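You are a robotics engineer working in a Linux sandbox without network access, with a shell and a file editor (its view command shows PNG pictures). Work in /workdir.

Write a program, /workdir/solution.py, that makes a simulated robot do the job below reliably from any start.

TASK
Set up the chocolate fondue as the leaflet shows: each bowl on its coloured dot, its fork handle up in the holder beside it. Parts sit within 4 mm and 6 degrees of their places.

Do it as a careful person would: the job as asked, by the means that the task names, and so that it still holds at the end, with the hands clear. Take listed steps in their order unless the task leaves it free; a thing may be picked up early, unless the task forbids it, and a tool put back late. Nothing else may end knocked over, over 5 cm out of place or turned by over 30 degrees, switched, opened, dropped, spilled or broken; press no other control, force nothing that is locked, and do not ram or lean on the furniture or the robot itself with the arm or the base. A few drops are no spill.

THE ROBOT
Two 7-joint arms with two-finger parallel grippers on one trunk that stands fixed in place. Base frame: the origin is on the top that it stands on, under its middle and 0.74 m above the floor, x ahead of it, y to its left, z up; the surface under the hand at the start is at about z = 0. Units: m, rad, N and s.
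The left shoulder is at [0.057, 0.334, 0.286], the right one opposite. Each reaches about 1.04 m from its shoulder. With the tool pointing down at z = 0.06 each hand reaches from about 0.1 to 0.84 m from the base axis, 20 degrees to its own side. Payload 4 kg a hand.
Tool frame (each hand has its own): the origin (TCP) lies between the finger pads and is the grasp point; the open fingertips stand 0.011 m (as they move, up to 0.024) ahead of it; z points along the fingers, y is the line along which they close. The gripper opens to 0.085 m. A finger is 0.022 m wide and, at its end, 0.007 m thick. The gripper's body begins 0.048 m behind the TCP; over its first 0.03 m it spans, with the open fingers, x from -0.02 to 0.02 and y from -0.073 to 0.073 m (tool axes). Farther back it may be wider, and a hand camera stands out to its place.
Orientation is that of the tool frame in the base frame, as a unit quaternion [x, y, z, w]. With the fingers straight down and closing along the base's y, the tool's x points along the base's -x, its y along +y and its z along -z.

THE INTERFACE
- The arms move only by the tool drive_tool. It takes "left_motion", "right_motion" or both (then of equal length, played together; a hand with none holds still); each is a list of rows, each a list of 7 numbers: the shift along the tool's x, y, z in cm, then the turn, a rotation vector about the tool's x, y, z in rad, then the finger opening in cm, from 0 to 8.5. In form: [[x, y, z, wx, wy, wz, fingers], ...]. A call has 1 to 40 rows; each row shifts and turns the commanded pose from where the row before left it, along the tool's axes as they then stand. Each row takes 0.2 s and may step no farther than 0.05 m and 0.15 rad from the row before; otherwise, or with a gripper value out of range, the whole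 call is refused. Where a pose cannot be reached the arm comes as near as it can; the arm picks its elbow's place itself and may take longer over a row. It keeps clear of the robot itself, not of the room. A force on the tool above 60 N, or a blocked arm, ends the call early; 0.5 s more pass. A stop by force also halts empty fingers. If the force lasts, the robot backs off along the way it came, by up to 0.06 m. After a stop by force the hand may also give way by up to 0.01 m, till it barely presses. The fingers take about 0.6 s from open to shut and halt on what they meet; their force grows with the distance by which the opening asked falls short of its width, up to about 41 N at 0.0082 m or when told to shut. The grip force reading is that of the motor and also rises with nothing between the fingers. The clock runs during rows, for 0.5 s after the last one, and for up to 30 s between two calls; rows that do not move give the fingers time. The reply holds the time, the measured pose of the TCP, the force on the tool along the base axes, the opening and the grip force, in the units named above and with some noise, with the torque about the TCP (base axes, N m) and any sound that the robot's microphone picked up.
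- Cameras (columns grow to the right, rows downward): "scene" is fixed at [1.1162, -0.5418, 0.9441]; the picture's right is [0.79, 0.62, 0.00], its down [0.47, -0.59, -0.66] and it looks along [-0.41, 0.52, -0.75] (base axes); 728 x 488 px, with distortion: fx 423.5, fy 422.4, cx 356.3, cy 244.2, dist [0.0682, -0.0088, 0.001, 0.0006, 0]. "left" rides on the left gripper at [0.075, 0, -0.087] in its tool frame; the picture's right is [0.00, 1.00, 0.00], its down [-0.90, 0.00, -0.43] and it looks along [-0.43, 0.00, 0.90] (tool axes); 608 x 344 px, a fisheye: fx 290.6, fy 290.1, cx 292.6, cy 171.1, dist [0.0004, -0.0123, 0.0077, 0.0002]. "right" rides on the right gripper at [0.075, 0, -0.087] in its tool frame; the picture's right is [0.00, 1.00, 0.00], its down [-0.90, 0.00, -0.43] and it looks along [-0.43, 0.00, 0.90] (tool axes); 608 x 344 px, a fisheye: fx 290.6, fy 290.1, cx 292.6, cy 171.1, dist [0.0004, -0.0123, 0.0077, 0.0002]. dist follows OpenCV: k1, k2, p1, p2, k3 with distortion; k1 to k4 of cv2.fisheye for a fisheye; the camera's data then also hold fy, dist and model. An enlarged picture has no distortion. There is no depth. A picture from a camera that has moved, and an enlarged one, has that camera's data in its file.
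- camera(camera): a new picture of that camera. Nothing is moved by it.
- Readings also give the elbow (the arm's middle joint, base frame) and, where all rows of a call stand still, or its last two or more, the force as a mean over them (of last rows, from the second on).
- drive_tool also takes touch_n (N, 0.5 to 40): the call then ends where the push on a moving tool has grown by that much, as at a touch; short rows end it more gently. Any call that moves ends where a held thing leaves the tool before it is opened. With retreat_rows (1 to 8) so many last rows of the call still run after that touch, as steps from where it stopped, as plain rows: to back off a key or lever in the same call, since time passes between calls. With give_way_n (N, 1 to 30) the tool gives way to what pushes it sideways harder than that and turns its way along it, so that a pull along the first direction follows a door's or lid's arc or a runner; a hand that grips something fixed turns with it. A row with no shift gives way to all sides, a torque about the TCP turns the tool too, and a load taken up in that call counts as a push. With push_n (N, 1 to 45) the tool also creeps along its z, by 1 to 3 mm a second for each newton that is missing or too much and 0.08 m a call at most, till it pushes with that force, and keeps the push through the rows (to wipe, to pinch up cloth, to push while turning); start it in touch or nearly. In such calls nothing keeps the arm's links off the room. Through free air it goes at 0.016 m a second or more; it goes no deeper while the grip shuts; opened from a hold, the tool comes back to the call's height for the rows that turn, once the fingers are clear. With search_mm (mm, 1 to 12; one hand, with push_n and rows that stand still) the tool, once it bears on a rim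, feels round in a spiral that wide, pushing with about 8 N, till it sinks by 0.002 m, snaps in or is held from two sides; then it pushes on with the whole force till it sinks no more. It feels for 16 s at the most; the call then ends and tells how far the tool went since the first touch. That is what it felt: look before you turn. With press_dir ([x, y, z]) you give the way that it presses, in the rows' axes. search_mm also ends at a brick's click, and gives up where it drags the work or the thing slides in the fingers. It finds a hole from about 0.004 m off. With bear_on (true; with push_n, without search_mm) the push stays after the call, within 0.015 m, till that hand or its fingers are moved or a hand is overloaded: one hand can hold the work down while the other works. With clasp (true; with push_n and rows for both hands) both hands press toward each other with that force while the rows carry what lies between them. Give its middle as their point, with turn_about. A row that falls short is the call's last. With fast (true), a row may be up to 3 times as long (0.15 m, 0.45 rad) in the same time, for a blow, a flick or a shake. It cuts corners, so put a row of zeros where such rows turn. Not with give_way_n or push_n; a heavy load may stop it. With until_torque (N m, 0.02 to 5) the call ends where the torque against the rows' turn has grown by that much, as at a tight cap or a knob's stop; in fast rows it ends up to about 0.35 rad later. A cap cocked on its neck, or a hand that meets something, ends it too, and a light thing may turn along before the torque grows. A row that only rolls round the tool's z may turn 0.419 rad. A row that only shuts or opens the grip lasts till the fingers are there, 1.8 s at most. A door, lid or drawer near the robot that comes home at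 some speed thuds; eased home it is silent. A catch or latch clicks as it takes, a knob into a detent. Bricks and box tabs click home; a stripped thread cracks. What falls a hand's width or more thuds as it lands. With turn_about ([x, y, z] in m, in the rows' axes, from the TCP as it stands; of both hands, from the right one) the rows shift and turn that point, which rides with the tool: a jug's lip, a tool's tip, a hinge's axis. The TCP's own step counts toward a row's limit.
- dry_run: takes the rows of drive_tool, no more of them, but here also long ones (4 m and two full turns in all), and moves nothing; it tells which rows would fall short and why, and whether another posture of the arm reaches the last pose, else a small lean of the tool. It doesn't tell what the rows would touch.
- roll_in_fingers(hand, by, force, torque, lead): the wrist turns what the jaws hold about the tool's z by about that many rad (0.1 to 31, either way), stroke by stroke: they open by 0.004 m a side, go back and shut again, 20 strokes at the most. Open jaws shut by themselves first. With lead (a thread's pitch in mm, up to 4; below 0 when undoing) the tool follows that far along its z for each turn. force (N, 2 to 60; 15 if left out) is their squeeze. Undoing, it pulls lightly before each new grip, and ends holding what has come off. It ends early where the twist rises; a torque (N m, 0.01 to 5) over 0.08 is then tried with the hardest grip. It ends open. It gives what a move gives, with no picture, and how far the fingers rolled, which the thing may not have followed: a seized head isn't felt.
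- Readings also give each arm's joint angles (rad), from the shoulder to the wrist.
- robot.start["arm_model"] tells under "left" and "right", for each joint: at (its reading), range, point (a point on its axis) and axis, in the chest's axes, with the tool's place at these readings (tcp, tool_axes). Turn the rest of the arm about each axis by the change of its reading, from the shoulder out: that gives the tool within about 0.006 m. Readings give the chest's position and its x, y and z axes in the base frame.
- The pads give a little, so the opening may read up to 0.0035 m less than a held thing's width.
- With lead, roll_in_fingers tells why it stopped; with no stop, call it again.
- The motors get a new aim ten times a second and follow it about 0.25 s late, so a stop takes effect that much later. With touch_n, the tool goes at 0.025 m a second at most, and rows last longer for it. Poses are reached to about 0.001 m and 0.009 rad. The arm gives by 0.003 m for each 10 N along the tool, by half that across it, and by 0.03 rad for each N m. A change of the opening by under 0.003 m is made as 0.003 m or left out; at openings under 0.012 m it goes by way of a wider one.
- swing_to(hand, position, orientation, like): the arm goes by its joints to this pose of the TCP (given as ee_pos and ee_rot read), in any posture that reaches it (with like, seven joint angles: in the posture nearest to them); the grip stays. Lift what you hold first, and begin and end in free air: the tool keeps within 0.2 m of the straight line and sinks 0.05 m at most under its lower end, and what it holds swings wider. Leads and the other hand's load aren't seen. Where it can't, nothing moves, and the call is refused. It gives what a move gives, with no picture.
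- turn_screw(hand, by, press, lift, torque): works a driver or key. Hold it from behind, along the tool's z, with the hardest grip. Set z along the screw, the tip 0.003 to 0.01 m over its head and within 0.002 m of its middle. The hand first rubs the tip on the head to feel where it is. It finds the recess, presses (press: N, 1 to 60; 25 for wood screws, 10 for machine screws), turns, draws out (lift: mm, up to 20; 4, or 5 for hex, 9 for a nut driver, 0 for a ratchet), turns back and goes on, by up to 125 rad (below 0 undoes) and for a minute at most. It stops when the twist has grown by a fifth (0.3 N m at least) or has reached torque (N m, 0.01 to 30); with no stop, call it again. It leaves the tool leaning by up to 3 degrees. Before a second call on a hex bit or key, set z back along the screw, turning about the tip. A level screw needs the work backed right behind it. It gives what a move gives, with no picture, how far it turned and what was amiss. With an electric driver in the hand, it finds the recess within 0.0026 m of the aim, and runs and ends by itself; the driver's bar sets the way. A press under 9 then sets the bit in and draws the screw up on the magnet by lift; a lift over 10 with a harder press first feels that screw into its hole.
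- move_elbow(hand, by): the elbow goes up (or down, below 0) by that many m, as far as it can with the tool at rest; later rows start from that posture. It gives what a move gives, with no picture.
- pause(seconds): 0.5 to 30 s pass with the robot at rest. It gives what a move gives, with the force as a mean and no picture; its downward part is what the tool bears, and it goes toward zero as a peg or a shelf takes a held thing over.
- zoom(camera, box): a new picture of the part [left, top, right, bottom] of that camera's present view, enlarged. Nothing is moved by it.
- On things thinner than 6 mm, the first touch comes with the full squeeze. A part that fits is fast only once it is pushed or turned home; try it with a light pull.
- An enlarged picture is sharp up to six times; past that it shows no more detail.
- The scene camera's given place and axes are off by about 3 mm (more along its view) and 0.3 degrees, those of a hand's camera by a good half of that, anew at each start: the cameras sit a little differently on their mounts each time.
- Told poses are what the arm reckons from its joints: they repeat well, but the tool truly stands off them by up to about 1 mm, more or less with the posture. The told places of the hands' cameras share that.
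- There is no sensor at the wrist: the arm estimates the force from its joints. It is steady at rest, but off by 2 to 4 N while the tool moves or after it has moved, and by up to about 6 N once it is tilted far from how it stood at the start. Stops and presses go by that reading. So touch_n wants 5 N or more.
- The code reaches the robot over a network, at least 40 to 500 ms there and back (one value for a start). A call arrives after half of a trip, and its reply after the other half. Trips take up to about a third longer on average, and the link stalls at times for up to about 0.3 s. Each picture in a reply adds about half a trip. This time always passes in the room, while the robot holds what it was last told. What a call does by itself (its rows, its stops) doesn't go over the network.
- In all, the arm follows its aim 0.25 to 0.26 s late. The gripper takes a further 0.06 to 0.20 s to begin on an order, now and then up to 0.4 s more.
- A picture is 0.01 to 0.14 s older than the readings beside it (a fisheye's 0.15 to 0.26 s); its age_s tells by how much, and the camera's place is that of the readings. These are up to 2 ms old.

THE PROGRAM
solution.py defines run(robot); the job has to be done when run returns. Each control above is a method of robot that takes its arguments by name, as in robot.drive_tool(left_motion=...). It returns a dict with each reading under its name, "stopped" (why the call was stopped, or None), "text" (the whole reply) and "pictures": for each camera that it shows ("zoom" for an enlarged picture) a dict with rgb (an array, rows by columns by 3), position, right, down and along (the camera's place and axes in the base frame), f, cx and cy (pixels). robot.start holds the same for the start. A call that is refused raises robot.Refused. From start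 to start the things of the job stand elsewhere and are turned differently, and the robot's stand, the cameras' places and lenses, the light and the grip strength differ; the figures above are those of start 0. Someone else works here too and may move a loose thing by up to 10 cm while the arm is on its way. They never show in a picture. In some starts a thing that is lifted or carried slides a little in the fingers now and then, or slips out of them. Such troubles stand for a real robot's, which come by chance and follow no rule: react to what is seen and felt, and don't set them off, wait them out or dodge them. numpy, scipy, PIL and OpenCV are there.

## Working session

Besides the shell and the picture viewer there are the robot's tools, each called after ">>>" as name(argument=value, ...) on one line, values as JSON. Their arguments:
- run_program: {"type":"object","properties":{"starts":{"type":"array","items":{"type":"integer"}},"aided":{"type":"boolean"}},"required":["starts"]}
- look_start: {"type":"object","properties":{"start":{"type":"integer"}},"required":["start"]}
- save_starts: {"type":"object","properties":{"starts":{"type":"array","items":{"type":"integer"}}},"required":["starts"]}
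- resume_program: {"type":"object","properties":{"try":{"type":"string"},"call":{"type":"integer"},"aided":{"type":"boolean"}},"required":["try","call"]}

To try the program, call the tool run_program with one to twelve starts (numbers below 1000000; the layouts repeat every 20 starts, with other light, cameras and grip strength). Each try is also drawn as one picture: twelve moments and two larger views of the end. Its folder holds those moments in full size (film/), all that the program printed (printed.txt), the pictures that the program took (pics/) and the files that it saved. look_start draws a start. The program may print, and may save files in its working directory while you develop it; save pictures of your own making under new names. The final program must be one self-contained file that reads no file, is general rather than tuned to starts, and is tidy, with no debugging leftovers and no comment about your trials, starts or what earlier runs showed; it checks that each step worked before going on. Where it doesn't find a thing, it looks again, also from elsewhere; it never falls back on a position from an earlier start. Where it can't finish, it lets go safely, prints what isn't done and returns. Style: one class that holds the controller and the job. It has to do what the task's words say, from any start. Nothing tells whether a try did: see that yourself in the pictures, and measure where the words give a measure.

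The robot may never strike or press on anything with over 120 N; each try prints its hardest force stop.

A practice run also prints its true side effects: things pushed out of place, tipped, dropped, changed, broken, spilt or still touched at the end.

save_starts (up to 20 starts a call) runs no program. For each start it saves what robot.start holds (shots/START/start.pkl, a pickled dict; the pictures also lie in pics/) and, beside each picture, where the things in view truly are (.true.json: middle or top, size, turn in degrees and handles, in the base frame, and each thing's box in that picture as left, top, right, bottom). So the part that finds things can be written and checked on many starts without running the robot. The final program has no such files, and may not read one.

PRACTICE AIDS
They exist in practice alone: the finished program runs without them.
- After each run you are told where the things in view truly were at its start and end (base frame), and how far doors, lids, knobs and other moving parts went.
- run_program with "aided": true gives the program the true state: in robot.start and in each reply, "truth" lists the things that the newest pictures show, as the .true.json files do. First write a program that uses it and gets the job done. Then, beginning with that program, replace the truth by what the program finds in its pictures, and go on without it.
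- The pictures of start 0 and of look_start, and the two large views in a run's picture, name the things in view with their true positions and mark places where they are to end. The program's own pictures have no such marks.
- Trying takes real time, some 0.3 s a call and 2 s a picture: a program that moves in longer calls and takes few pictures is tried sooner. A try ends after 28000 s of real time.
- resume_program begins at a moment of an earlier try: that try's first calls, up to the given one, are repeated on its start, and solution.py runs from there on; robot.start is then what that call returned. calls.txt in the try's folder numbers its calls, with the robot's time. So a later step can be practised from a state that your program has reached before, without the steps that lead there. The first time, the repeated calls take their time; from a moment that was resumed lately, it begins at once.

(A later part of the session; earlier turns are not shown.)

```bash
cd /workdir && sed -n 1,440p src/e_job.py
```

```text
# ---------------------------------------------------------------- the controller and the job

HOVER = 0.07        # the hand looks at a part from so far before it grips
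LIFT = 0.055        # and lifts it straight up by so much
ROOM = 0.015        # kept around the hand and its load on the way
SAG = 0.02          # kept under the load besides, since it may slide in the fingers
FULL_OPENING = 0.085
LONGEST_REACH = 0.724
PARKING = np.array([0.42, 0.42, 0.32])


class Fondue:
    """Keeps a model of what stands on the table, plans the arms' ways through it, and does the job."""

    def __init__(self, robot):
        start = robot.start
        chest = axes_pose(start["chest position"], start["chest axes"])
        self.robot = robot
        self.tool, self.angles, self.width, self.force = {}, {}, {}, {}
        self.note(start)
        self.arm = {hand: make_arm(start["arm_model"][hand], chest) for hand in HANDS}
        self.told_mount = {hand: invert(self.tool[hand]) @ told_pose(start["pictures"][hand]) for hand in HANDS}
        self.mount = dict(self.told_mount)
        self.cast = {hand: colour_cast(start["pictures"][hand]["rgb"]) for hand in HANDS}
        self.opening = {hand: FULL_OPENING for hand in HANDS}
        self.held = {hand: None for hand in HANDS}
        self.grasp = {}         # the held part's pose in the tool's axes
        self.pose = {}          # where each thing that isn't held was last seen
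        self.row = along(0, 0.5)
        self.keep_out = [(TABLE, along(2, TALLEST * MM))]
        self.done = set()
        self.missed = set()     # not seen again where it was
        self.facing = {}        # the heading of a flat side of each standing fork's head
        self.grips_tried = {}   # how often each hand has used each grip on a part
        self.rightings = dict.fromkeys(FORKS, 0)
        self.random = np.random.default_rng(0)

    # ------------------------------------------------------------ moving

    def note(self, reply):
        for hand in HANDS:
            turn = Rotation.from_quat(reply[hand + "_ee_rot"]).as_rotvec()
            self.tool[hand] = rigid(reply[hand + "_ee_pos"], turn)
            self.angles[hand] = np.array(reply[hand + "_joint angles"])
            self.width[hand] = reply[hand + "_grip_width"]
            self.force[hand] = reply[hand + "_contact_force"]
        return reply["stopped"]

    def act(self, hand, control, /, **arguments):
        """Move a hand by one of the robot's controls. Tells why it stopped early, or None."""
        stopped, name = self.note(control(**arguments)), self.held[hand]
        if name and (self.width[hand] < PARTS[name]["width"] - 0.0045 or "left the tool" in (stopped or "")):
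            self.pose[name], self.held[hand] = self.held_pose(hand), None
            self.missed.add(name)
            raise RuntimeError(f"the {name} slipped out")
        return stopped

    def drive(self, hand, path, **options):
        """Send the tool along poses, one a row."""
        steps = invert(np.concatenate([self.tool[hand][None], path[:-1]])) @ path
        rows = np.c_[100 * steps[:, :3, 3], turn_of(steps), np.full(len(path), 100 * self.opening[hand])].tolist()
        for first in range(0, len(rows), 40):
            stopped = self.act(hand, self.robot.drive_tool, **{hand + "_motion": rows[first:first + 40]}, **options)
            if stopped:
                return stopped
        return None

    def swing_through(self, hand, steps):
        """Send the arm through rows of joint angles."""
        for angles, pose in zip(steps, forward(self.arm[hand], steps)[0]):
            stopped = self.act(hand, self.robot.swing_to, hand=hand, position=pose[:3, 3].tolist(),
                               orientation=Rotation.from_rotvec(turn_of(pose)).as_quat().tolist(), like=angles.tolist())
            if stopped:
                return stopped
        return None

    def straight(self, hand, goal, pace=0.02, **options):
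        return self.drive(hand, stretch(self.tool[hand], goal, pace), **options)

    def set_fingers(self, hand, opening):
        if opening != self.opening[hand]:
            self.opening[hand] = opening
            self.drive(hand, self.tool[hand][None])

    def held_pose(self, hand):
        return self.tool[hand] @ self.grasp[self.held[hand]]

    def solids(self, hand, without=None):
        """All known things that a hand may run into, or that may hide something from it."""
        other = OTHER[hand]
        found = [(POLE, np.eye(4)), (make_solid(boxes=hand_boxes(self.width[other])), self.tool[other])]
        own, corners = (links(self.arm[each], self.angles[each][None])[0][0] for each in (hand, other))
        for a, b in [own[:2], *zip(corners, corners[1:])]:
            found.append((make_solid([(0, 0, 0, 48, -20, length(b - a) / MM + 20)]), pointing(a, b - a)))
        found += [(SHAPES[name], pose) for name, pose in self.pose.items() if name != without]
        if self.held[other] not in (None, without):
            found.append((SHAPES[self.held[other]], self.held_pose(other)))
        return found

    def clearance(self, hand, poses, width=None, without=None):
        """The least gap between the gripper and anything else, for each tool pose."""
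        balls = hand_balls(self.width[hand] if width is None else width)
        return (gaps(self.keep_out + self.solids(hand, without), apply(poses, balls[:, :3])) - balls[:, 3]).min(-1)

    def way_gaps(self, hand, poses):
        """The same for the gripper together with its load, also if that should sag."""
        least, name = self.clearance(hand, poses), self.held[hand]
        for sag in (0, SAG) if name else ():
            balls = PARTS[name]["balls"]
            centres = apply(along(2, -sag) @ poses @ self.grasp[name], balls[:, :3])
            gap = gaps(self.keep_out + self.solids(hand), centres) - balls[:, 3]
            least = np.minimum(least, gap.min(-1) + sag / 2)
        return least

    def link_gaps(self, hand, angles):
        """The same for the arm's links, for rows of joint angles."""
        return gaps(self.keep_out + self.solids(hand), links(self.arm[hand], angles)[1]).min(1) - 0.042

    def wrist_reach(self, hand, poses):
        return poses[..., :3, 3] - 0.31 * poses[..., :3, 2] - self.arm[hand]["points"][1]

    def awkwardness(self, hand, poses):
        """A cost for tool poses that stretch or fold the arm or twist the wrist; endless out of reach."""
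        wrist = self.wrist_reach(hand, poses)
        reach = length(wrist)
        outward = (poses[..., :2, 0] * wrist[..., :2]).sum(-1) / length(wrist[..., :2])
        cost = np.interp(reach, [0.25, 0.33, 0.4, 0.69, 0.73], [6, 0.7, 0, 0, 2.4]) + 2 * np.maximum(-0.4 - outward, 0)
        return np.where(reach < LONGEST_REACH, cost, np.inf)

    def nearer_hand(self, point):
        """The hand whose shoulder is nearer to a point, unless it is too near."""
        reach = {hand: length((point - self.arm[hand]["points"][1])[:2]) for hand in HANDS}
        return min(HANDS, key=lambda hand: reach[hand] + (reach[hand] < 0.27))

    def effort(self, hand, poses):
        """A cost for the way to tool poses, higher where the direct way would strain the arm."""
        flat = poses.reshape(-1, 4, 4)
        angles = np.tile(self.angles[hand], (len(flat), 1))
        for _ in range(12):
            angles = approach(self.arm[hand], angles, flat)[0]
        distance, angle = apart(self.tool[hand], poses)
        return 2 * distance + 0.25 * angle + np.clip(8 * (strain(angles) - 0.9), 0, 1.2).reshape(distance.shape)

    def raised(self, hand, pose, height):
        """A tool pose lifted to a height, and moved toward or from the shoulder as far as the arm needs."""
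        pose = along(2, max(height - pose[2, 3], 0)) @ pose
        wrist = self.wrist_reach(hand, pose)
        least, most = np.sqrt(np.maximum(np.array([0.3, 0.705]) ** 2 - wrist[2] ** 2, 0.01)) / length(wrist[:2])
        return rigid([*wrist[:2] * (np.clip(1, least, most) - 1), 0]) @ pose

    def ways(self, hand, goal):
        """Ways to a tool pose, the plainest first: straight, by ever greater heights, then with a change of posture."""
        start, arm = self.tool[hand], self.arm[hand]
        pace = 0.03 if self.held[hand] else 0.045
        heights = max(start[2, 3], goal[2, 3]) + np.array([0, 0.03, 0.06, 0.1, 0.15, 0.21, 0.28])
        corners = [(start, goal)] + [(self.raised(hand, start, z), self.raised(hand, goal, z)) for z in heights[heights < 0.5]]
        ramps = [(stretch(start, first, pace), stretch(last, goal, pace)) for first, last in corners]
        for (first, last), (up, down) in zip(corners, ramps):
            for long_way in (False, True):
                yield [np.concatenate([up, stretch(first, last, pace, long_way), down])]
        ends = postures(arm, goal)
        for (up, down), end in itertools.product(ramps, ends):
            before, after = follow(arm, self.angles[hand], up), follow(arm, end, down[::-1])
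            if before is not None and after is not None:
                yield [up, swing(arm, before[-1], after[-1]), down]

    def route(self, hand, goal, room=ROOM, most_strain=1.0):
        """A free way to a tool pose that the arm can follow, or None.

        Further poses may come with the goal, which the arm must be able to go on to from there.
        Near its ends, a way needs no more room than there is at those ends.
        """
        arm, sequel = self.arm[hand], goal.reshape(-1, 4, 4)
        for way in self.ways(hand, sequel[0]):
            trail = trace(arm, self.angles[hand], way)
            if trail is None or strain(trail[-1]) > most_strain:
                continue
            gap = self.link_gaps(hand, trail)
            if gap.min() < min(room, gap[0] - 0.002) or not self.can_go_on(hand, trail[-1], sequel, room):
                continue
            path = refined(forward(arm, trail)[0])
            gap = self.way_gaps(hand, path)
            gone = np.r_[0, np.cumsum(np.dot([1, 0.1], apart(path[:-1], path[1:])))]
            ends = np.minimum(gap[0] + 6 * room * gone, gap[-1] + 6 * room * (gone[-1] - gone))
            if (gap > np.minimum(room, ends) - 0.002).all():
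                return way
        return None

    def can_go_on(self, hand, angles, poses, room):
        """Whether an arm can go on from a posture through some tool poses, with room around its links."""
        trail = follow(self.arm[hand], angles, refined(poses))
        return trail is not None and self.link_gaps(hand, trail).min() > room

    def take_way(self, hand, goals):
        """Go to the first of some tool poses to which there is a way. Tells which one it was, or None."""
        for room, most_strain in ((ROOM, 1.0), (ROOM, np.inf), (ROOM / 3, np.inf)):
            for index, goal in enumerate(goals):
                way = self.route(hand, goal, room, most_strain)
                if way:
                    self.go(hand, way)
                    return index
            self.raise_elbow(hand)
        return None

    def seek_way(self, hand, goals):
        """The same, if need be after the other hand has made room, after a step aside, or by way of the parking place."""
        index, other = self.take_way(hand, goals), OTHER[hand]
        remedies = [lambda: self.withdraw(other), lambda: self.step_aside(hand, goals), lambda: self.withdraw(hand)]
        for remedy in remedies[1:] if self.held[other] else remedies:
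            if index is None and len(goals):
                remedy()
                index = self.take_way(hand, goals)
        return index

    def travel(self, hand, goals):
        index = self.seek_way(hand, goals)
        if index is None:
            raise RuntimeError(f"the {hand} arm finds no free way")
        return index

    def withdraw(self, hand):
        """Take a hand to its parking place, if there is a way."""
        if not self.is_parked(hand) and self.take_way(hand, self.parking(hand)) is None:
            self.step_aside(hand, self.parking(hand))
            self.take_way(hand, self.parking(hand))

    def step_aside(self, hand, goals):
        """Make a short move to where an arm has more room; if possible, one after which there is a way to a goal."""
        start, steps = self.tool[hand], []
        for shift in self.random.normal(size=(90, 3)) * self.random.uniform(0.03, 0.1, (90, 1)):
            path = stretch(start, rigid(shift) @ start, 0.012)
            trail = follow(self.arm[hand], self.angles[hand], path)
            if trail is not None:
                gap = np.minimum(self.way_gaps(hand, path), self.link_gaps(hand, trail))
                if gap.min() > min(gap[0], ROOM) - 0.002:
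                    steps.append((self.awkwardness(hand, path[-1]) - 30 * gap[-1], path, trail[-1]))
        steps = sorted(steps, key=lambda step: step[0])[:12]
        helpful = (path for _, path, angles in steps if self.has_way_from(hand, path[-1], angles, goals[:3]))
        if steps:
            self.drive(hand, next(helpful, steps[0][1]), touch_n=12)

    def has_way_from(self, hand, pose, angles, goals):
        """Whether an arm would find a way to one of some goals if it stood otherwise."""
        now = self.tool[hand], self.angles[hand]
        self.tool[hand], self.angles[hand] = pose, angles
        found = any(self.route(hand, goal, ROOM, np.inf) for goal in goals)
        self.tool[hand], self.angles[hand] = now
        return found

    def go(self, hand, way):
        for stage in way:
            stopped = self.swing_through(hand, stage) if is_swing(stage) else self.drive(hand, stage)
            if stopped or not is_swing(stage) and apart(self.tool[hand], stage[-1])[0] > 0.01:
                raise RuntimeError(f"the {hand} arm was held up on its way ({stopped})")

    def raise_elbow(self, hand):
        """Bring an elbow that has drifted outward back up."""
        if abs(self.angles[hand][2]) > 0.5:
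            try:
                self.note(self.robot.move_elbow(hand=hand, by=0.3))
            except self.robot.Refused:
                pass

    def parking(self, hand):
        """Tool poses out of the way, the nearest first."""
        spots = rigid(PARKING * [1, SIDE[hand], 1]) @ about(2, full_turn(12)) @ DOWN
        return spots[np.argsort(self.awkwardness(hand, spots) + self.effort(hand, spots))[:6]]

    def is_parked(self, hand):
        return length(self.tool[hand][:3, 3] - PARKING * [1, SIDE[hand], 1]) < 0.03

    def park(self, hand):
        if not self.is_parked(hand):
            self.travel(hand, self.parking(hand))
            self.raise_elbow(hand)

    # ------------------------------------------------------------ looking

    def picture(self, hand, point=None, radius=None):
        """A hand camera's picture: all of it, or enlarged to so many metres around a point."""
        lens = self.robot.start["pictures"][hand]
        if radius is None:
            picture = self.robot.camera(camera=hand)["pictures"][hand]
        else:
            ahead = apply(invert(self.tool[hand] @ self.mount[hand]), point[None])[0]
            size = np.array(lens["rgb"].shape[1::-1])
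            half = np.clip(lens["f"] * np.arctan2(radius, length(ahead)), 52, size[1] / 2)
            centre = np.clip(pixels(lens, ahead), half, size - half)
            box = np.r_[centre - half, centre + half].astype(int).tolist()
            picture = self.robot.zoom(camera=hand, box=box)["pictures"]["zoom"]
        self.tool[hand] = told_pose(picture) @ invert(self.told_mount[hand])
        view = dict(picture, hand=hand, pose=self.tool[hand] @ self.mount[hand], cast=self.cast[hand], maps={},
                    blur=0.7 if radius is None else 1.0)
        view["free"] = hand_mask(view, self.width[hand], self.mount[hand])
        return view

    def sight_lines(self, hand, eyes, points, name, screens=()):
        """Which of the points of a thing can be seen from each eye, with all else in the way."""
        solids = [*screens, *self.solids(hand, name)]
        if self.held[hand] not in (None, name):
            solids.append((SHAPES[self.held[hand]], self.held_pose(hand)))
        rays = eyes[..., None, :] - points
        reach = length(rays)[..., None]
        steps = np.minimum(np.r_[2:30:2.5, 30:260:7] * MM, 0.9 * reach) / reach
        return gaps(solids, points[:, None] + steps[..., None] * rays[..., None, :], 0.002).min(-1) > 0

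    def measure(self, name, views, guess, spread, pivot=None):
        """Fit a thing near a guess, leaving out what other things hide of it."""
        shape, trimmed = SHAPES[name], []
        for view in views:
            points = apply(guess, outline(shape, view, (invert(view["pose"]) @ guess)[None])[0][0])
            trimmed.append(dict(view, in_sight=self.sight_lines(view["hand"], view["pose"][:3, 3], points, name)))
        return fit(shape, trimmed, guess, spread, pivot)

    def go_and_look(self, hand, points, distance, unlike=(), name=None, sideways=False):
        """Bring a camera to where it sees the points, from another side than in the earlier views."""
        point = points.mean(0)
        leans = (-0.6, -0.3, 1.0, 1.25) if sideways else (-0.3, 0, 0.2, 0.45)
        tools = (about(2, full_turn(18))[:, None] @ DOWN @ about(1, np.array(leans))).reshape(-1, 4, 4)
        sights = (tools @ self.mount[hand] @ about(0, 0.17))[:, :3, 2]
        eyes = point - distance * sights
        tools[:, :3, 3] = eyes - apply(tools, self.mount[hand][None, :3, 3])[:, 0]
        cost = self.awkwardness(hand, tools) + self.effort(hand, tools)
        cost[self.clearance(hand, tools, FULL_OPENING) < ROOM] = np.inf
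        cost += 8 * (1 - self.sight_lines(hand, eyes, points, name, self.keep_out[1:]).mean(-1))
        for view in unlike:
            earlier = point - view["pose"][:3, 3]
            if sideways:
                cost += 8 * np.maximum(abs(np.cos(np.arctan2(*sights.T[:2]) - np.arctan2(*earlier[:2]))) - 0.5, 0)
            else:
                cost += 12 * np.maximum(0.5 - length(sights - earlier / length(earlier)), 0)
        self.travel(hand, tools[cheapest(cost, 10)])
        self.set_fingers(hand, FULL_OPENING)

    def move_board(self, pose):
        """Note where the board is; the parts on it go along."""
        back = invert(self.pose.get("board", pose))
        self.pose["board"] = pose
        for name in PARTS.keys() & self.pose.keys():
            if (abs((back @ self.pose[name])[:2, 3]) < BOARD["high"][:2]).all():
                self.pose[name] = pose @ back @ self.pose[name]

    def refit_fallen(self, name, views, pose):
        """Further fits of a part that may be propped up on something; a leg may also lie the other way round."""
        shape, finds = SHAPES[name], []
        tilt = 0.15 if shape["high"][2] > 0.08 else 0.3
        for guess in (pose, pose @ LEG_REVERSED) if shape is LEG and pose[2, 2] < 0.8 else (pose,):
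            for size in (1, 0.5):
                finds.append(self.measure(name, views, guess, size * leeway(shape, guess, 0.007, 0.007, tilt, tilt)))
                guess = finds[-1]["pose"]
        return [dict(find, score=find["score"] - 0.03) for find in finds]

    def merit(self, name, views, find, astray):
        """How far a find is to be trusted: not at all for a like part seen again, or a fallen one seen from one side."""
        shape, pose = SHAPES[name], find["pose"]
        middle, upward = middle_of(shape, pose), pose[2, 2]
        alike = [(shape, self.pose[other]) for other in self.pose.keys() - self.missed - {name} if SHAPES[other] is shape]
        if not is_seen(find) or gaps(alike, middle) < (0.025 if upward > 0.7 else 0.003):
            return 0
        if not astray:
            return find["score"]
        sunk = gaps([(TABLE, np.eye(4)), (BOARD, self.pose["board"])], middle) < 0.0015
        if sunk or find["sides"] < 2 and upward < 0.995:
            return 0
        pin = np.mean([paint_score(LEG_PIN, view, pose[None]) for view in views]) if shape is LEG else 0
        return find["score"] + 0.15 * find["shown"] + pin

    def spot(self, name, views, point, astray=True):
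        """Search the pictures for a thing around a point. Tells whether it is there, and notes its pose.

        A part that is astray may be on the table, a tray or the board, or in its place.
        """
        shape, finds, astray = SHAPES[name], [], astray and name in PARTS
        heights = (0.003, 0.018) if astray else (0.017,) if name in FORKS else (0.005,) if name in PARTS else (0.0,)
        rests = [] if name in FORKS else [(np.eye(4), 1 if shape["round"] else 72)]
        if not rests or astray and name not in ("ring", "pot"):
            rests.append((along(2, shape["high"][0]) @ about(1, np.pi / 2), 36))
        if astray and self.done.issuperset(PARTS[name]["needs"]):
            finds.append(self.locate_standing(name, views, self.place_of(name)[0]))
        for view in views:
            for (rest, turns), height in itertools.product(rests, heights):
                for pose in scan(shape, view, along(2, height) @ rest, full_turn(turns), point):
                    finds.append(self.measure(name, views, pose, leeway(shape, pose, 0.004, 0.005, 0.03, 0.04)))
                    if astray and finds[-1]["paint"] > 0.35 and finds[-1]["sides"] > 1:
                        finds += self.refit_fallen(name, views, finds[-1]["pose"])
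            merits = [self.merit(name, views, find, astray) for find in finds]
            best = finds[np.argmax(merits)] if any(merits) else None
            if best and (best["score"] > 1 or not astray or view is views[-1]):
                if name == "board":
                    self.move_board(best["pose"])
                self.pose[name] = best["pose"]
                self.missed.discard(name)
                return True
        return False

    def survey(self, hand, point, distance=0.3):
        """Two pictures of the table around a point, from different sides."""
        views = []
        for _ in range(2):
            self.go_and_look(hand, np.array([point]), distance, views)
            views.append(self.picture(hand))
        return views

    def find(self, name):
        """Look for a thing where it was last, and then over all of the table."""
        last = middle_of(SHAPES[name], self.pose.get(name, self.row))
        spots = apply(self.row, np.array([[x, y, 0] for x in (-0.03, 0.12) for y in (-0.42, -0.21, 0, 0.21, 0.42)]))
        for x, y, _ in [last, *spots[np.argsort(length(spots - last))]]:
            point = np.array([x, y, 0.02])
            hand = self.nearer_hand(point)
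            hand = OTHER[hand] if self.held[hand] else hand
            if not self.held[OTHER[hand]]:
                self.park(OTHER[hand])
            if self.spot(name, self.survey(hand, point, 0.41 if name == "board" else 0.3), point):
                return
        raise RuntimeError(f"the {name} is nowhere to be seen")

    def calibrate(self, hand):
        """Find how a camera sits on its mount, from pictures of the board with the hand turned three ways."""
        board, views, finds = self.pose["board"], [], []
        outward = board[:3, 3] - self.arm[hand]["points"][1]
        turns = np.array([-1.7, 0, 1.7]) * (-1 if self.angles[hand][6] > 0 else 1)
        for turn, height in zip(turns + np.arctan2(outward[1], outward[0]) + np.pi, (0.13, 0.24, 0.13)):
            self.travel(hand, [rigid([*board[:2, 3], height]) @ about(2, turn) @ DOWN])
            views.append(self.picture(hand, board[:3, 3], 0.2))
            finds.append(self.measure("board", views[-1:], board, [0.005, 0.005, 0.004, 0.005, 0.005, 0.02]))
        if not all(map(is_seen, finds)):
            raise RuntimeError("the board is not where it was")
        board, fix = fit_mount(views, [find["pose"] for find in finds])
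        self.mount[hand] = self.mount[hand] @ fix
        self.move_board(board)

    def locate(self, name, views, guess, spread, wide, pivot=None):
        """Fit a thing within a spread of a guess; or within a wide one, if it fits clearly better there."""
        near = self.measure(name, views, guess, spread, pivot)
        far = self.measure(name, views, guess, wide, pivot) if near["edge"] < 0.75 else near
        if far["score"] > near["score"] + 0.06:
            return self.measure(name, views, far["pose"], spread, pivot)
```

```bash
cd /workdir && sed -n 440,870p src/e_job.py
```

```text
            return self.measure(name, views, far["pose"], spread, pivot)
        return near

    def measure_board(self, views):
        """Bring the board's pose up to date, as far as it shows, or look for it. Tells whether it has stayed put."""
        before, spread = self.pose["board"], np.array([0.002, 0.002, 0.001, 0.002, 0.002, 0.008])
        find = self.measure("board", views, before, spread)
        if find["shown"] > 0.1 and find["edge"] < 1.3 * min(find["shown"], 0.3):
            self.find("board")
        elif find["shown"] > 0.2:
            self.move_board(find["pose"])
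        return apart(before, self.pose["board"])[0] < 0.004

    def still_there(self, name, view):
        """Whether a picture shows a thing where it is thought to be, or None if it can't tell.

        A lying leg is judged by its outline alone, since the ground may be as dark as it is.
        """
        shape, pose = SHAPES[name], self.pose[name]
        find = self.measure(name, [view], pose, leeway(shape, pose, 0.002, 0.001, 0.006, 0.025))
        if is_seen(dict(find, paint=1) if shape is LEG and pose[2, 2] < 0.7 else find):
            self.pose[name] = find["pose"]
            return True
        return None if find["shown"] < 0.6 else False

    # ------------------------------------------------------------ picking

    def place_of(self, name):
        """The poses in which a part is in its place."""
        return self.pose["board"] @ PARTS[name]["place"] @ PARTS[name]["turns"]

    def crowding(self, hand, name, moves):
        """A cost for each series of tool poses that has the fingers around a part."""
        cost = self.awkwardness(hand, moves).max(-1)
        in_reach = np.isfinite(cost)
        gap = self.clearance(hand, moves[in_reach], PARTS[name]["opening"], name).min(-1)
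        cost[in_reach] += np.where(gap > -1.5 * MM, 3 * np.exp(-gap / 0.003) + np.exp(-gap / 0.015), np.inf)
        return cost

    def placing_moves(self, name, places):
        """The tool poses that belong to putting a part in at some tool poses, from the one above it on."""
        moves = [along(2, up) @ places for up in (PARTS[name]["depth"] + SAG + 0.008, 0.02, 0)]
        if name in FORKS:
            leaning, behind, _ = fork_moves(places, self.place_of(name)[0, :3, 3])
            return np.stack([*moves, leaning, drawn_back(leaning), behind], -3)
        return np.stack([*moves, drawn_back(places)], -3)

    def placing_costs(self, hand, name, styles):
        """The moves that put a part in its place and their costs, by the part's turn and the grip's style."""
        moves = self.placing_moves(name, self.place_of(name)[:, None] @ PARTS[name]["grips"])
        cost = np.full(moves.shape[:2], np.inf)
        cost[:, styles] = self.crowding(hand, name, moves[:, styles])
        return moves, cost

    def picking_costs(self, hand, name, pose):
        """The same for taking a part from a pose."""
        part = PARTS[name]
        picks = pose @ part["turns"][:, None] @ part["grips"]
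        moves = np.stack([picks @ along(2, -HOVER), picks @ along(2, -0.02), picks, along(2, LIFT) @ picks], -3)
        askew = abs(picks[..., 2, 1])
        cost = np.where((askew < 0.55) & (picks[..., 2, 2] < -0.55), part["costs"] + 15 * askew, np.inf)
        usable = np.isfinite(cost)
        cost[usable] += self.crowding(hand, name, moves[usable])
        usable = np.isfinite(cost)
        cost[usable] += np.where(self.clearance(hand, moves[usable, 0], FULL_OPENING) > 0.004, 0, np.inf)
        return moves, cost

    def plan_pick(self, hand, name, room, most):
        """A grip on a part and the way to it, or None.

        The part can be put in its place from that grip at no more than the given cost, if one is given.
        """
        moves, cost = self.picking_costs(hand, name, self.pose[name])
        cost += self.effort(hand, moves[..., 0, :, :]) + 2 * self.grips_tried.get((hand, name), 0)
        if most:
            places, place_cost = self.placing_costs(hand, name, np.isfinite(cost).any(0))
            place_cost[place_cost > most] = np.inf
            cost += place_cost.min(0)
        for turn, style in zip(*np.unravel_index(cheapest(cost, 12), cost.shape)):
            if not most or any(self.can_go_on(hand, angles, end, room)
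                               for end in places[cheapest(place_cost[:, style], 8), style]
                               for angles in postures(self.arm[hand], end[0])):
                way = self.route(hand, moves[turn, style], room, 1.0 if room == ROOM else np.inf)
                if way:
                    return turn, style, way
        return None

    def reach_for(self, name):
        """Bring a hand over a part and see that it is there. Gives the hand and the grip."""
        for _ in range(4):
            if name in self.missed or name not in self.pose:
                self.find(name)
            first = self.nearer_hand(middle_of(SHAPES[name], self.pose[name]))
            hands = sorted((first, OTHER[first]), key=lambda hand: np.sum(self.grips_tried.get((hand, name), 0)) // 2)
            demands = (ROOM, 3.5), (ROOM, np.inf), (ROOM / 3, np.inf), (ROOM / 3, None)
            for (room, most), hand in itertools.product(demands, hands):
                self.park(OTHER[hand])
                self.raise_elbow(hand)
                plan = self.plan_pick(hand, name, room, most)
                if plan:
                    break
            else:
                self.missed.add(name)
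                raise RuntimeError(f"there is no room to grip the {name}")
            turn, style, way = plan
            self.go(hand, way)
            self.set_fingers(hand, FULL_OPENING)
            middle = middle_of(SHAPES[name], self.pose[name])
            view = self.picture(hand, middle, 0.12)
            near = [other for other in PARTS if other in self.pose and other not in self.done | self.missed
                    and length(middle_of(SHAPES[other], self.pose[other]) - middle) < 0.12]
            seen = {other: self.still_there(other, view) for other in near}
            gone = [other for other in near if seen[other] is False or other == name and not seen[other]]
            if not gone:
                self.grips_tried.setdefault((hand, name), np.zeros(len(PARTS[name]["grips"])))[style] += 1
                return hand, PARTS[name]["turns"][turn] @ PARTS[name]["grips"][style]
            self.missed.update(gone)
            views = self.survey(hand, middle * [1, 1, 0] + [0, 0, 0.02])
            for other in [kit[0] for kit in KITS.values() if name in kit] + gone:
                self.spot(other, views, middle)
        raise RuntimeError(f"the {name} doesn't stay where it was seen")

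    def take(self, name):
        """Close a hand on a part. Tells which hand."""
        part = PARTS[name]
        hand, held_at = self.reach_for(name)
        goal = self.pose[name] @ held_at
        self.set_fingers(hand, part["opening"])
        blocked = self.straight(hand, goal @ along(2, -0.03)) or any(
            self.straight(hand, goal @ along(2, -back), 0.004, touch_n=9) for back in (0.012, 0))
        if not blocked or apart(self.tool[hand], goal)[0] < 0.002:
            self.set_fingers(hand, part["squeeze"])
        if abs(self.width[hand] - part["width"]) > 0.004:
            self.missed.add(name)
            raise RuntimeError(f"the fingers didn't close on the {name}")
        self.grasp[name] = invert(goal) @ self.pose.pop(name)
        self.held[hand] = name
        return hand

    def rise(self, hand, height):
        self.straight(hand, along(2, height) @ self.tool[hand], 0.012)

    # ------------------------------------------------------------ placing

    def watch(self, hand, name, points, views):
        """Add a close picture of some points of a part, from a new side."""
        tall = name in FORKS or name == self.held[OTHER[hand]]
        self.go_and_look(hand, points, 0.27 if tall else 0.2, views, name, tall)
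        views.append(self.picture(hand, points.mean(0), 0.12 if tall else 0.1))

    def measure_held(self, hand, name, mouth, from_outside):
        """See how the part sits in the fingers, and the board below it. Tells whether both were there.

        The hand's own camera doesn't see a fork's foot, and can't tell a leg's slide from its lean.
        """
        shape, pose, views = SHAPES[name], self.held_pose(hand), []
        foot = apply(invert(self.mount[hand]), self.grasp[name][None, :3, 3])[0]
        from_outside = from_outside or foot[1] > 0.25 * foot[2]
        if from_outside:
            height = min(shape["high"][2], 0.1) / MM
            points = np.vstack([apply(pose, rod(0, height, 5) * MM), [mouth] * 2, mouth - [0, 0, 0.01]])
            for _ in range(2):
                self.watch(OTHER[hand], name, points, views)
            spread = np.array([0.003, 0.002, 0.002, 0.03, 0.04, 0.015])
        else:
            views.append(self.picture(hand, pose[:3, 3], 0.07 + shape["high"][0]))
            droop = 0.04 if name in ("ring", "pot") else 0.012
            spread = np.array([0.002, 0.0007, 0.002, droop, 0.03, droop])
        wide = np.maximum(2 * spread, [0.01, 0, 0.012, 0, 0.15, 0])
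        find = self.locate(name, views, pose, spread, wide, self.tool[hand] @ along(2, 0.015))
        seen = find["edge"] > 0.52 and (from_outside or shape is not LEG or apart(pose, find["pose"])[0] < 0.003)
        if seen:
            self.grasp[name] = invert(self.tool[hand]) @ find["pose"]
        return self.measure_board(views) and seen

    def carry(self, hand, name):
        """Bring the part over its place. Tells by which of its turns it goes in."""
        moves = self.placing_moves(name, self.place_of(name) @ invert(self.grasp[name]))
        order = cheapest(self.crowding(hand, name, moves) + self.effort(hand, moves[:, 0]), 8)
        return order[self.travel(hand, moves[order])]

    def lower(self, hand, goal, heights, force):
        """Go down to some heights over a tool pose, one after the other, until something is touched."""
        return any(self.straight(hand, along(2, height) @ goal, 0.003, touch_n=force) for height in heights)

    def put(self, hand, name):
        """Bring the held part into its place."""
        depth, unseen, failures, turn = PARTS[name]["depth"], 0, 0, self.carry(hand, name)
        for _ in range(9):
            expected = self.place_of(name)[turn] @ invert(self.grasp[name])
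            mouth = self.place_of(name)[turn][:3, 3] + [0, 0, depth]
            if not self.measure_held(hand, name, mouth, (unseen + failures // 2) % 2):
                unseen += 1
                turn = self.carry(hand, name)
                continue
            goal = self.place_of(name)[turn] @ invert(self.grasp[name])
            distance, angle = apart(expected, goal)
            if distance > 0.008 or angle > 0.1:
                turn = self.carry(hand, name)
                continue
            last = 0.008 if name in FORKS else -0.009
            self.lower(hand, goal, [depth + 0.014, depth + 0.008, depth + 0.004, last], min(8 + 2 * failures, 12))
            if self.tool[hand][2, 3] < goal[2, 3] + (0.016 if name in FORKS else min(0.45 * depth, 0.004)):
                return goal
            failures += 1
            self.rise(hand, goal[2, 3] + depth + SAG - self.tool[hand][2, 3])
        raise RuntimeError(f"the {name} doesn't go into its place")

    def stand_fork(self, hand, name, goal):
        """Let a fork go so that it leans toward the hand, and ease it upright with the shut fingertips."""
        leaning, behind, upright = fork_moves(goal, (goal @ self.grasp[name])[:3, 3])
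        self.straight(hand, along(2, 0.004) @ leaning, 0.003)
        self.lower(hand, leaning, [-0.008], 8)
        self.let_go(hand)
        self.facing[name] = heading(upright[:3, 3] - behind[:3, 3])
        self.straight(hand, behind, 0.01)
        self.set_fingers(hand, 0)
        self.straight(hand, upright, 0.003)
        self.pose[name] = self.place_of(name)[0]
        self.straight(hand, drawn_back(upright), 0.01)

    def right_fork(self, name):
        """Ease a fork that leans in its holder upright with the insides of the open fingers. Tells which hand."""
        self.rightings[name] += 1
        lean = self.pose[name][:3, 2] * [1, 1, 0]
        if length(lean) > 0.1 or name not in self.facing:
            self.facing[name] = heading(lean)
        way = self.facing[name] * (-1 if self.facing[name] @ lean > 0 else 1)
        bearing, play = np.arctan2(way[1], way[0]) + np.pi / 2, 9 * MM
        grips = np.array([grip(160, 12, tilt, 0, bearing, flip) for tilt in np.arange(-4, 5) * 0.3 for flip in (0, np.pi)])
        around = rigid(self.pose[name][:3, 3] + 0.16 * lean) @ grips
        pushes = rigid(np.outer([1.5 * MM - FORK_LEANING - play, FORK_UPRIGHT + play, FORK_UPRIGHT], way)) @ grips[:, None]
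        moves = np.concatenate([around[:, None] @ along(2, [-0.045, 0]), rigid(self.place_of(name)[0, :3, 3]) @ pushes], 1)
        first = self.nearer_hand(self.pose[name][:3, 3])
        for hand in (first, OTHER[first]):
            self.park(OTHER[hand])
            order = cheapest(self.crowding(hand, name, moves) + self.effort(hand, moves[:, 0]), 8)
            if len(order):
                break
        choice = order[self.travel(hand, moves[order])]
        self.set_fingers(hand, FULL_OPENING)
        if not self.measure_board([self.picture(hand, self.place_of(name)[0, :3, 3] + [0, 0, 0.03], 0.13)]):
            raise RuntimeError("the board is not where it was")
        self.set_fingers(hand, 0.012 + 2 * play)
        if self.straight(hand, around[choice], 0.005, touch_n=7):
            raise RuntimeError(f"the fingers don't go around the {name}")
        for push in pushes[choice]:
            self.straight(hand, rigid(self.place_of(name)[0, :3, 3]) @ push, 0.003)
        self.pose[name] = self.place_of(name)[0]
        self.straight(hand, self.tool[hand] @ along(2, -0.045), 0.01)
        return hand

    def let_go(self, hand):
        """Open the fingers as far as what is between them needs, and draw them back."""
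        name, opening = self.held[hand], min(max(self.opening[hand], self.width[hand] + 0.006), FULL_OPENING)
        if name:
            self.pose[name], self.held[hand] = self.held_pose(hand), None
            opening = PARTS[name]["opening"] + 0.012 * (self.tool[hand][2, 2] > -0.5)
        self.set_fingers(hand, opening)
        self.straight(hand, drawn_back(self.tool[hand]), 0.012)

    def misfit(self, name):
        """How far the middle of a part is from its place, and by how much it leans."""
        off = invert(self.place_of(name)) @ self.pose[name]
        off = off[np.argmin(length(turn_of(off)))]
        middle = np.array([0, 0, SHAPES[name]["high"][2] / 2])
        shift = apply(off, middle[None])[0] - middle
        return length(shift * [1, 1, 0.4 if name in FORKS else 1]), np.arccos(min(off[2, 2], 1))

    def is_placed(self, name):
        distance, lean = self.misfit(name)
        if name in FORKS:
            ease = np.clip((self.rightings[name] - 1) / 4, 0, 1)
            return lean < 0.025 + 0.025 * ease and distance < 0.0032 + 0.0008 * ease
        return lean < 0.07 and distance < 0.0035

    def locate_standing(self, name, views, pose):
        shape = SHAPES[name]
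        spread, wide = leeway(shape, pose, 0.002, 0.002, 0.03, 0.03), leeway(shape, pose, 0.007, 0.004, 0.12, 0.3)
        return self.locate(name, views, pose, spread, wide, pose @ along(2, PARTS[name]["depth"]))

    def check(self, hand, name):
        """Look from two or three sides whether a part stands in its place."""
        views = []
        for count in (1, 2, 3):
            self.watch(hand, name, apply(self.pose[name], SHAPES[name]["edges"][::8, :3]), views)
            if count == 1:
                continue
            self.measure_board(views)
            find = self.locate_standing(name, views, self.pose[name])
            if is_seen(find):
                self.pose[name] = find["pose"]
                if self.is_placed(name):
                    return
        if not is_seen(find):
            self.missed.add(name)
        raise RuntimeError(f"the {name} doesn't stand in its place")

    # ------------------------------------------------------------ the job

    def stopovers(self, hand):
        """Tool poses that set the held part on a free spot of the table: upright if the grip suits that, else on its side."""
        name = self.held[hand]
        grasp, balls = self.grasp[name], PARTS[name]["balls"]
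        upright = wrap(np.pi - np.arctan2(grasp[0, 2], grasp[2, 2]))
        slender = SHAPES[name]["high"][2] > 0.08
        lean = upright if abs(upright) < (0.55 if slender else 0.95) else upright - np.sign(upright) * np.pi / 2
        tool = DOWN @ about(1, lean)
        centres = apply(tool @ grasp, balls[:, :3])
        tool = rigid([*-centres[:, :2].mean(0), (balls[:, 3] - centres[:, 2]).max()]) @ tool
        spots = np.array([[x, y, 0] for x in np.linspace(-0.22, 0.14, 7) for y in np.linspace(-0.39, 0.39, 14)])
        tools = (self.row @ rigid(spots)[:, None] @ about(2, full_turn(8)) @ tool).reshape(-1, 4, 4)
        centres = apply(tools @ grasp, balls[:, :3])
        gap = (gaps(self.keep_out[1:] + self.solids(hand), centres) - balls[:, 3]).min(-1)
        free = (gap > 0.02) & (apply(invert(self.row), centres)[..., 0].max(-1) < 0.17)
        tools, gap = tools[free], gap[free]
        cost = self.crowding(hand, name, np.stack([along(2, LIFT) @ tools, tools], 1)) + self.effort(hand, tools) - 20 * gap
        return tools[cheapest(cost, 30)]

    def set_down(self, hand):
        """Put the held part on the table, to be taken anew with a better grip; with no way there, straight down."""
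        name = self.held[hand]
        self.withdraw(OTHER[hand])
        goals, every = self.stopovers(hand), np.ones(len(PARTS[name]["grips"]), bool)
        placing = self.placing_costs(hand, name, every)[1].min(0)
        cost = [(self.picking_costs(hand, name, goal @ self.grasp[name])[1] + placing).min() for goal in goals]
        goals = goals[cheapest(np.minimum(cost, 30) + 0.05 * np.arange(len(goals)), 8)]
        self.seek_way(hand, np.stack([along(2, LIFT) @ goals, goals], 1))
        self.lower(hand, self.tool[hand], [-self.tool[hand][2, 3]], 8)
        self.let_go(hand)
        self.missed.add(name)

    def recover(self):
        """Put down what is held, and draw the hands out of the work."""
        for hand in HANDS:
            if self.held[hand]:
                self.set_down(hand)
            elif self.clearance(hand, self.tool[hand][None])[0] < 0.004:
                self.let_go(hand)

    def attempt(self, what, step, times):
        """Try a step until it works. Tells whether it did."""
        for _ in range(times):
            try:
                self.recover()
                step()
                return True
            except (RuntimeError, self.robot.Refused) as trouble:
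                print(f"{what}: {trouble}")
        return False

    def map_room(self):
        """Find the board and the leaflet behind it, and with them the room that the arms may use."""
        self.find("board")
        board = self.pose["board"]
        self.row = board @ about(2, np.pi * (board[:3, 0] @ board[:3, 3] < 0))
        backdrop, foot = self.row @ along(0, -0.1) @ LEAFLET_REST, self.row @ along(0, -0.16)
        self.keep_out = [(TABLE, np.eye(4)), (TABLE_ENDS, self.row), (BACKDROP, backdrop)]
        first = self.nearer_hand(board[:3, 3])
        for hand in (first, OTHER[first]):
            self.park(OTHER[hand])
            views = self.survey(hand, (backdrop @ rigid([0.07, 0, 0.005]))[:3, 3])
            find = self.measure("leaflet", views, foot @ LEAFLET_REST, [0.025, 0.08, 0.002, 0.003, 0.005, 0.12], foot)
            if is_seen(find) and find["edge"] > 0.7:
                self.pose["leaflet"] = find["pose"]
                self.keep_out.pop()
                return

    def get_ready(self):
        self.map_room()
        for hand in HANDS:
            self.park(OTHER[hand])
            self.raise_elbow(hand)
            self.calibrate(hand)
            point = apply(self.row, np.array([[0.07, 0.33 * SIDE[hand], 0.02]]))[0]
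            views = self.survey(hand, point)
            for name in KITS[hand]:
                self.spot(name, views, point, astray=False)

    def install(self, name):
        """Bring a part to its place, unless it seems to be there already, and check it."""
        if name in self.missed or name not in self.pose:
            self.find(name)
        if self.is_placed(name):
            hand = self.nearer_hand(self.pose[name][:3, 3])
            self.park(OTHER[hand])
        elif name in FORKS and apart(self.place_of(name)[0], self.pose[name])[0] < 0.008:
            hand = self.right_fork(name)
        else:
            hand = self.take(name)
            self.rise(hand, LIFT)
            goal = self.put(hand, name)
            if name in FORKS:
                self.stand_fork(hand, name, goal)
                hand = OTHER[hand]
            else:
                self.let_go(hand)
        self.check(hand, name)
        self.done.add(name)

    def install_all(self):
        """Install the parts in their order. The forks begin on the right, as the hand reaches in from the left."""
        forks = sorted(FORKS, key=lambda name: self.place_of(name)[0, :3, 3] @ self.row[:3, :3] @ [-0.1, 1, 0])
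        for name in [name for name in PARTS if name not in FORKS] + forks:
            if name not in self.done and self.done.issuperset(PARTS[name]["needs"]):
                self.attempt(name, lambda: self.install(name), 10 if name in FORKS else 7)

    def review(self):
        """Look over the board once more, and count as undone what may have left its place since."""
        self.park("left")
        views = self.survey("right", self.pose["board"][:3, 3] + [0, 0, 0.06], 0.38)
        self.measure_board(views)
        for name in self.done.intersection(list(PARTS)[5:]):
            find = self.locate_standing(name, views, self.pose[name])
            distance = length(middle_of(SHAPES[name], find["pose"]) - middle_of(SHAPES[name], self.pose[name]))
            if find["shown"] > 0.5 and (not is_seen(find) or distance > 0.003):
                self.done.remove(name)

    def work(self):
        if self.attempt("getting ready", self.get_ready, 3):
            self.install_all()
            self.attempt("looking it over", self.review, 2)
            self.install_all()
        for hand in HANDS:
            self.attempt(f"clearing the {hand} hand", lambda: self.park(hand), 3)
        undone = [name for name in PARTS if name not in self.done]
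        print("Not done: " + ", ".join(undone) if undone else "The fondue is set up.")


def run(robot):
    Fondue(robot).work()
```

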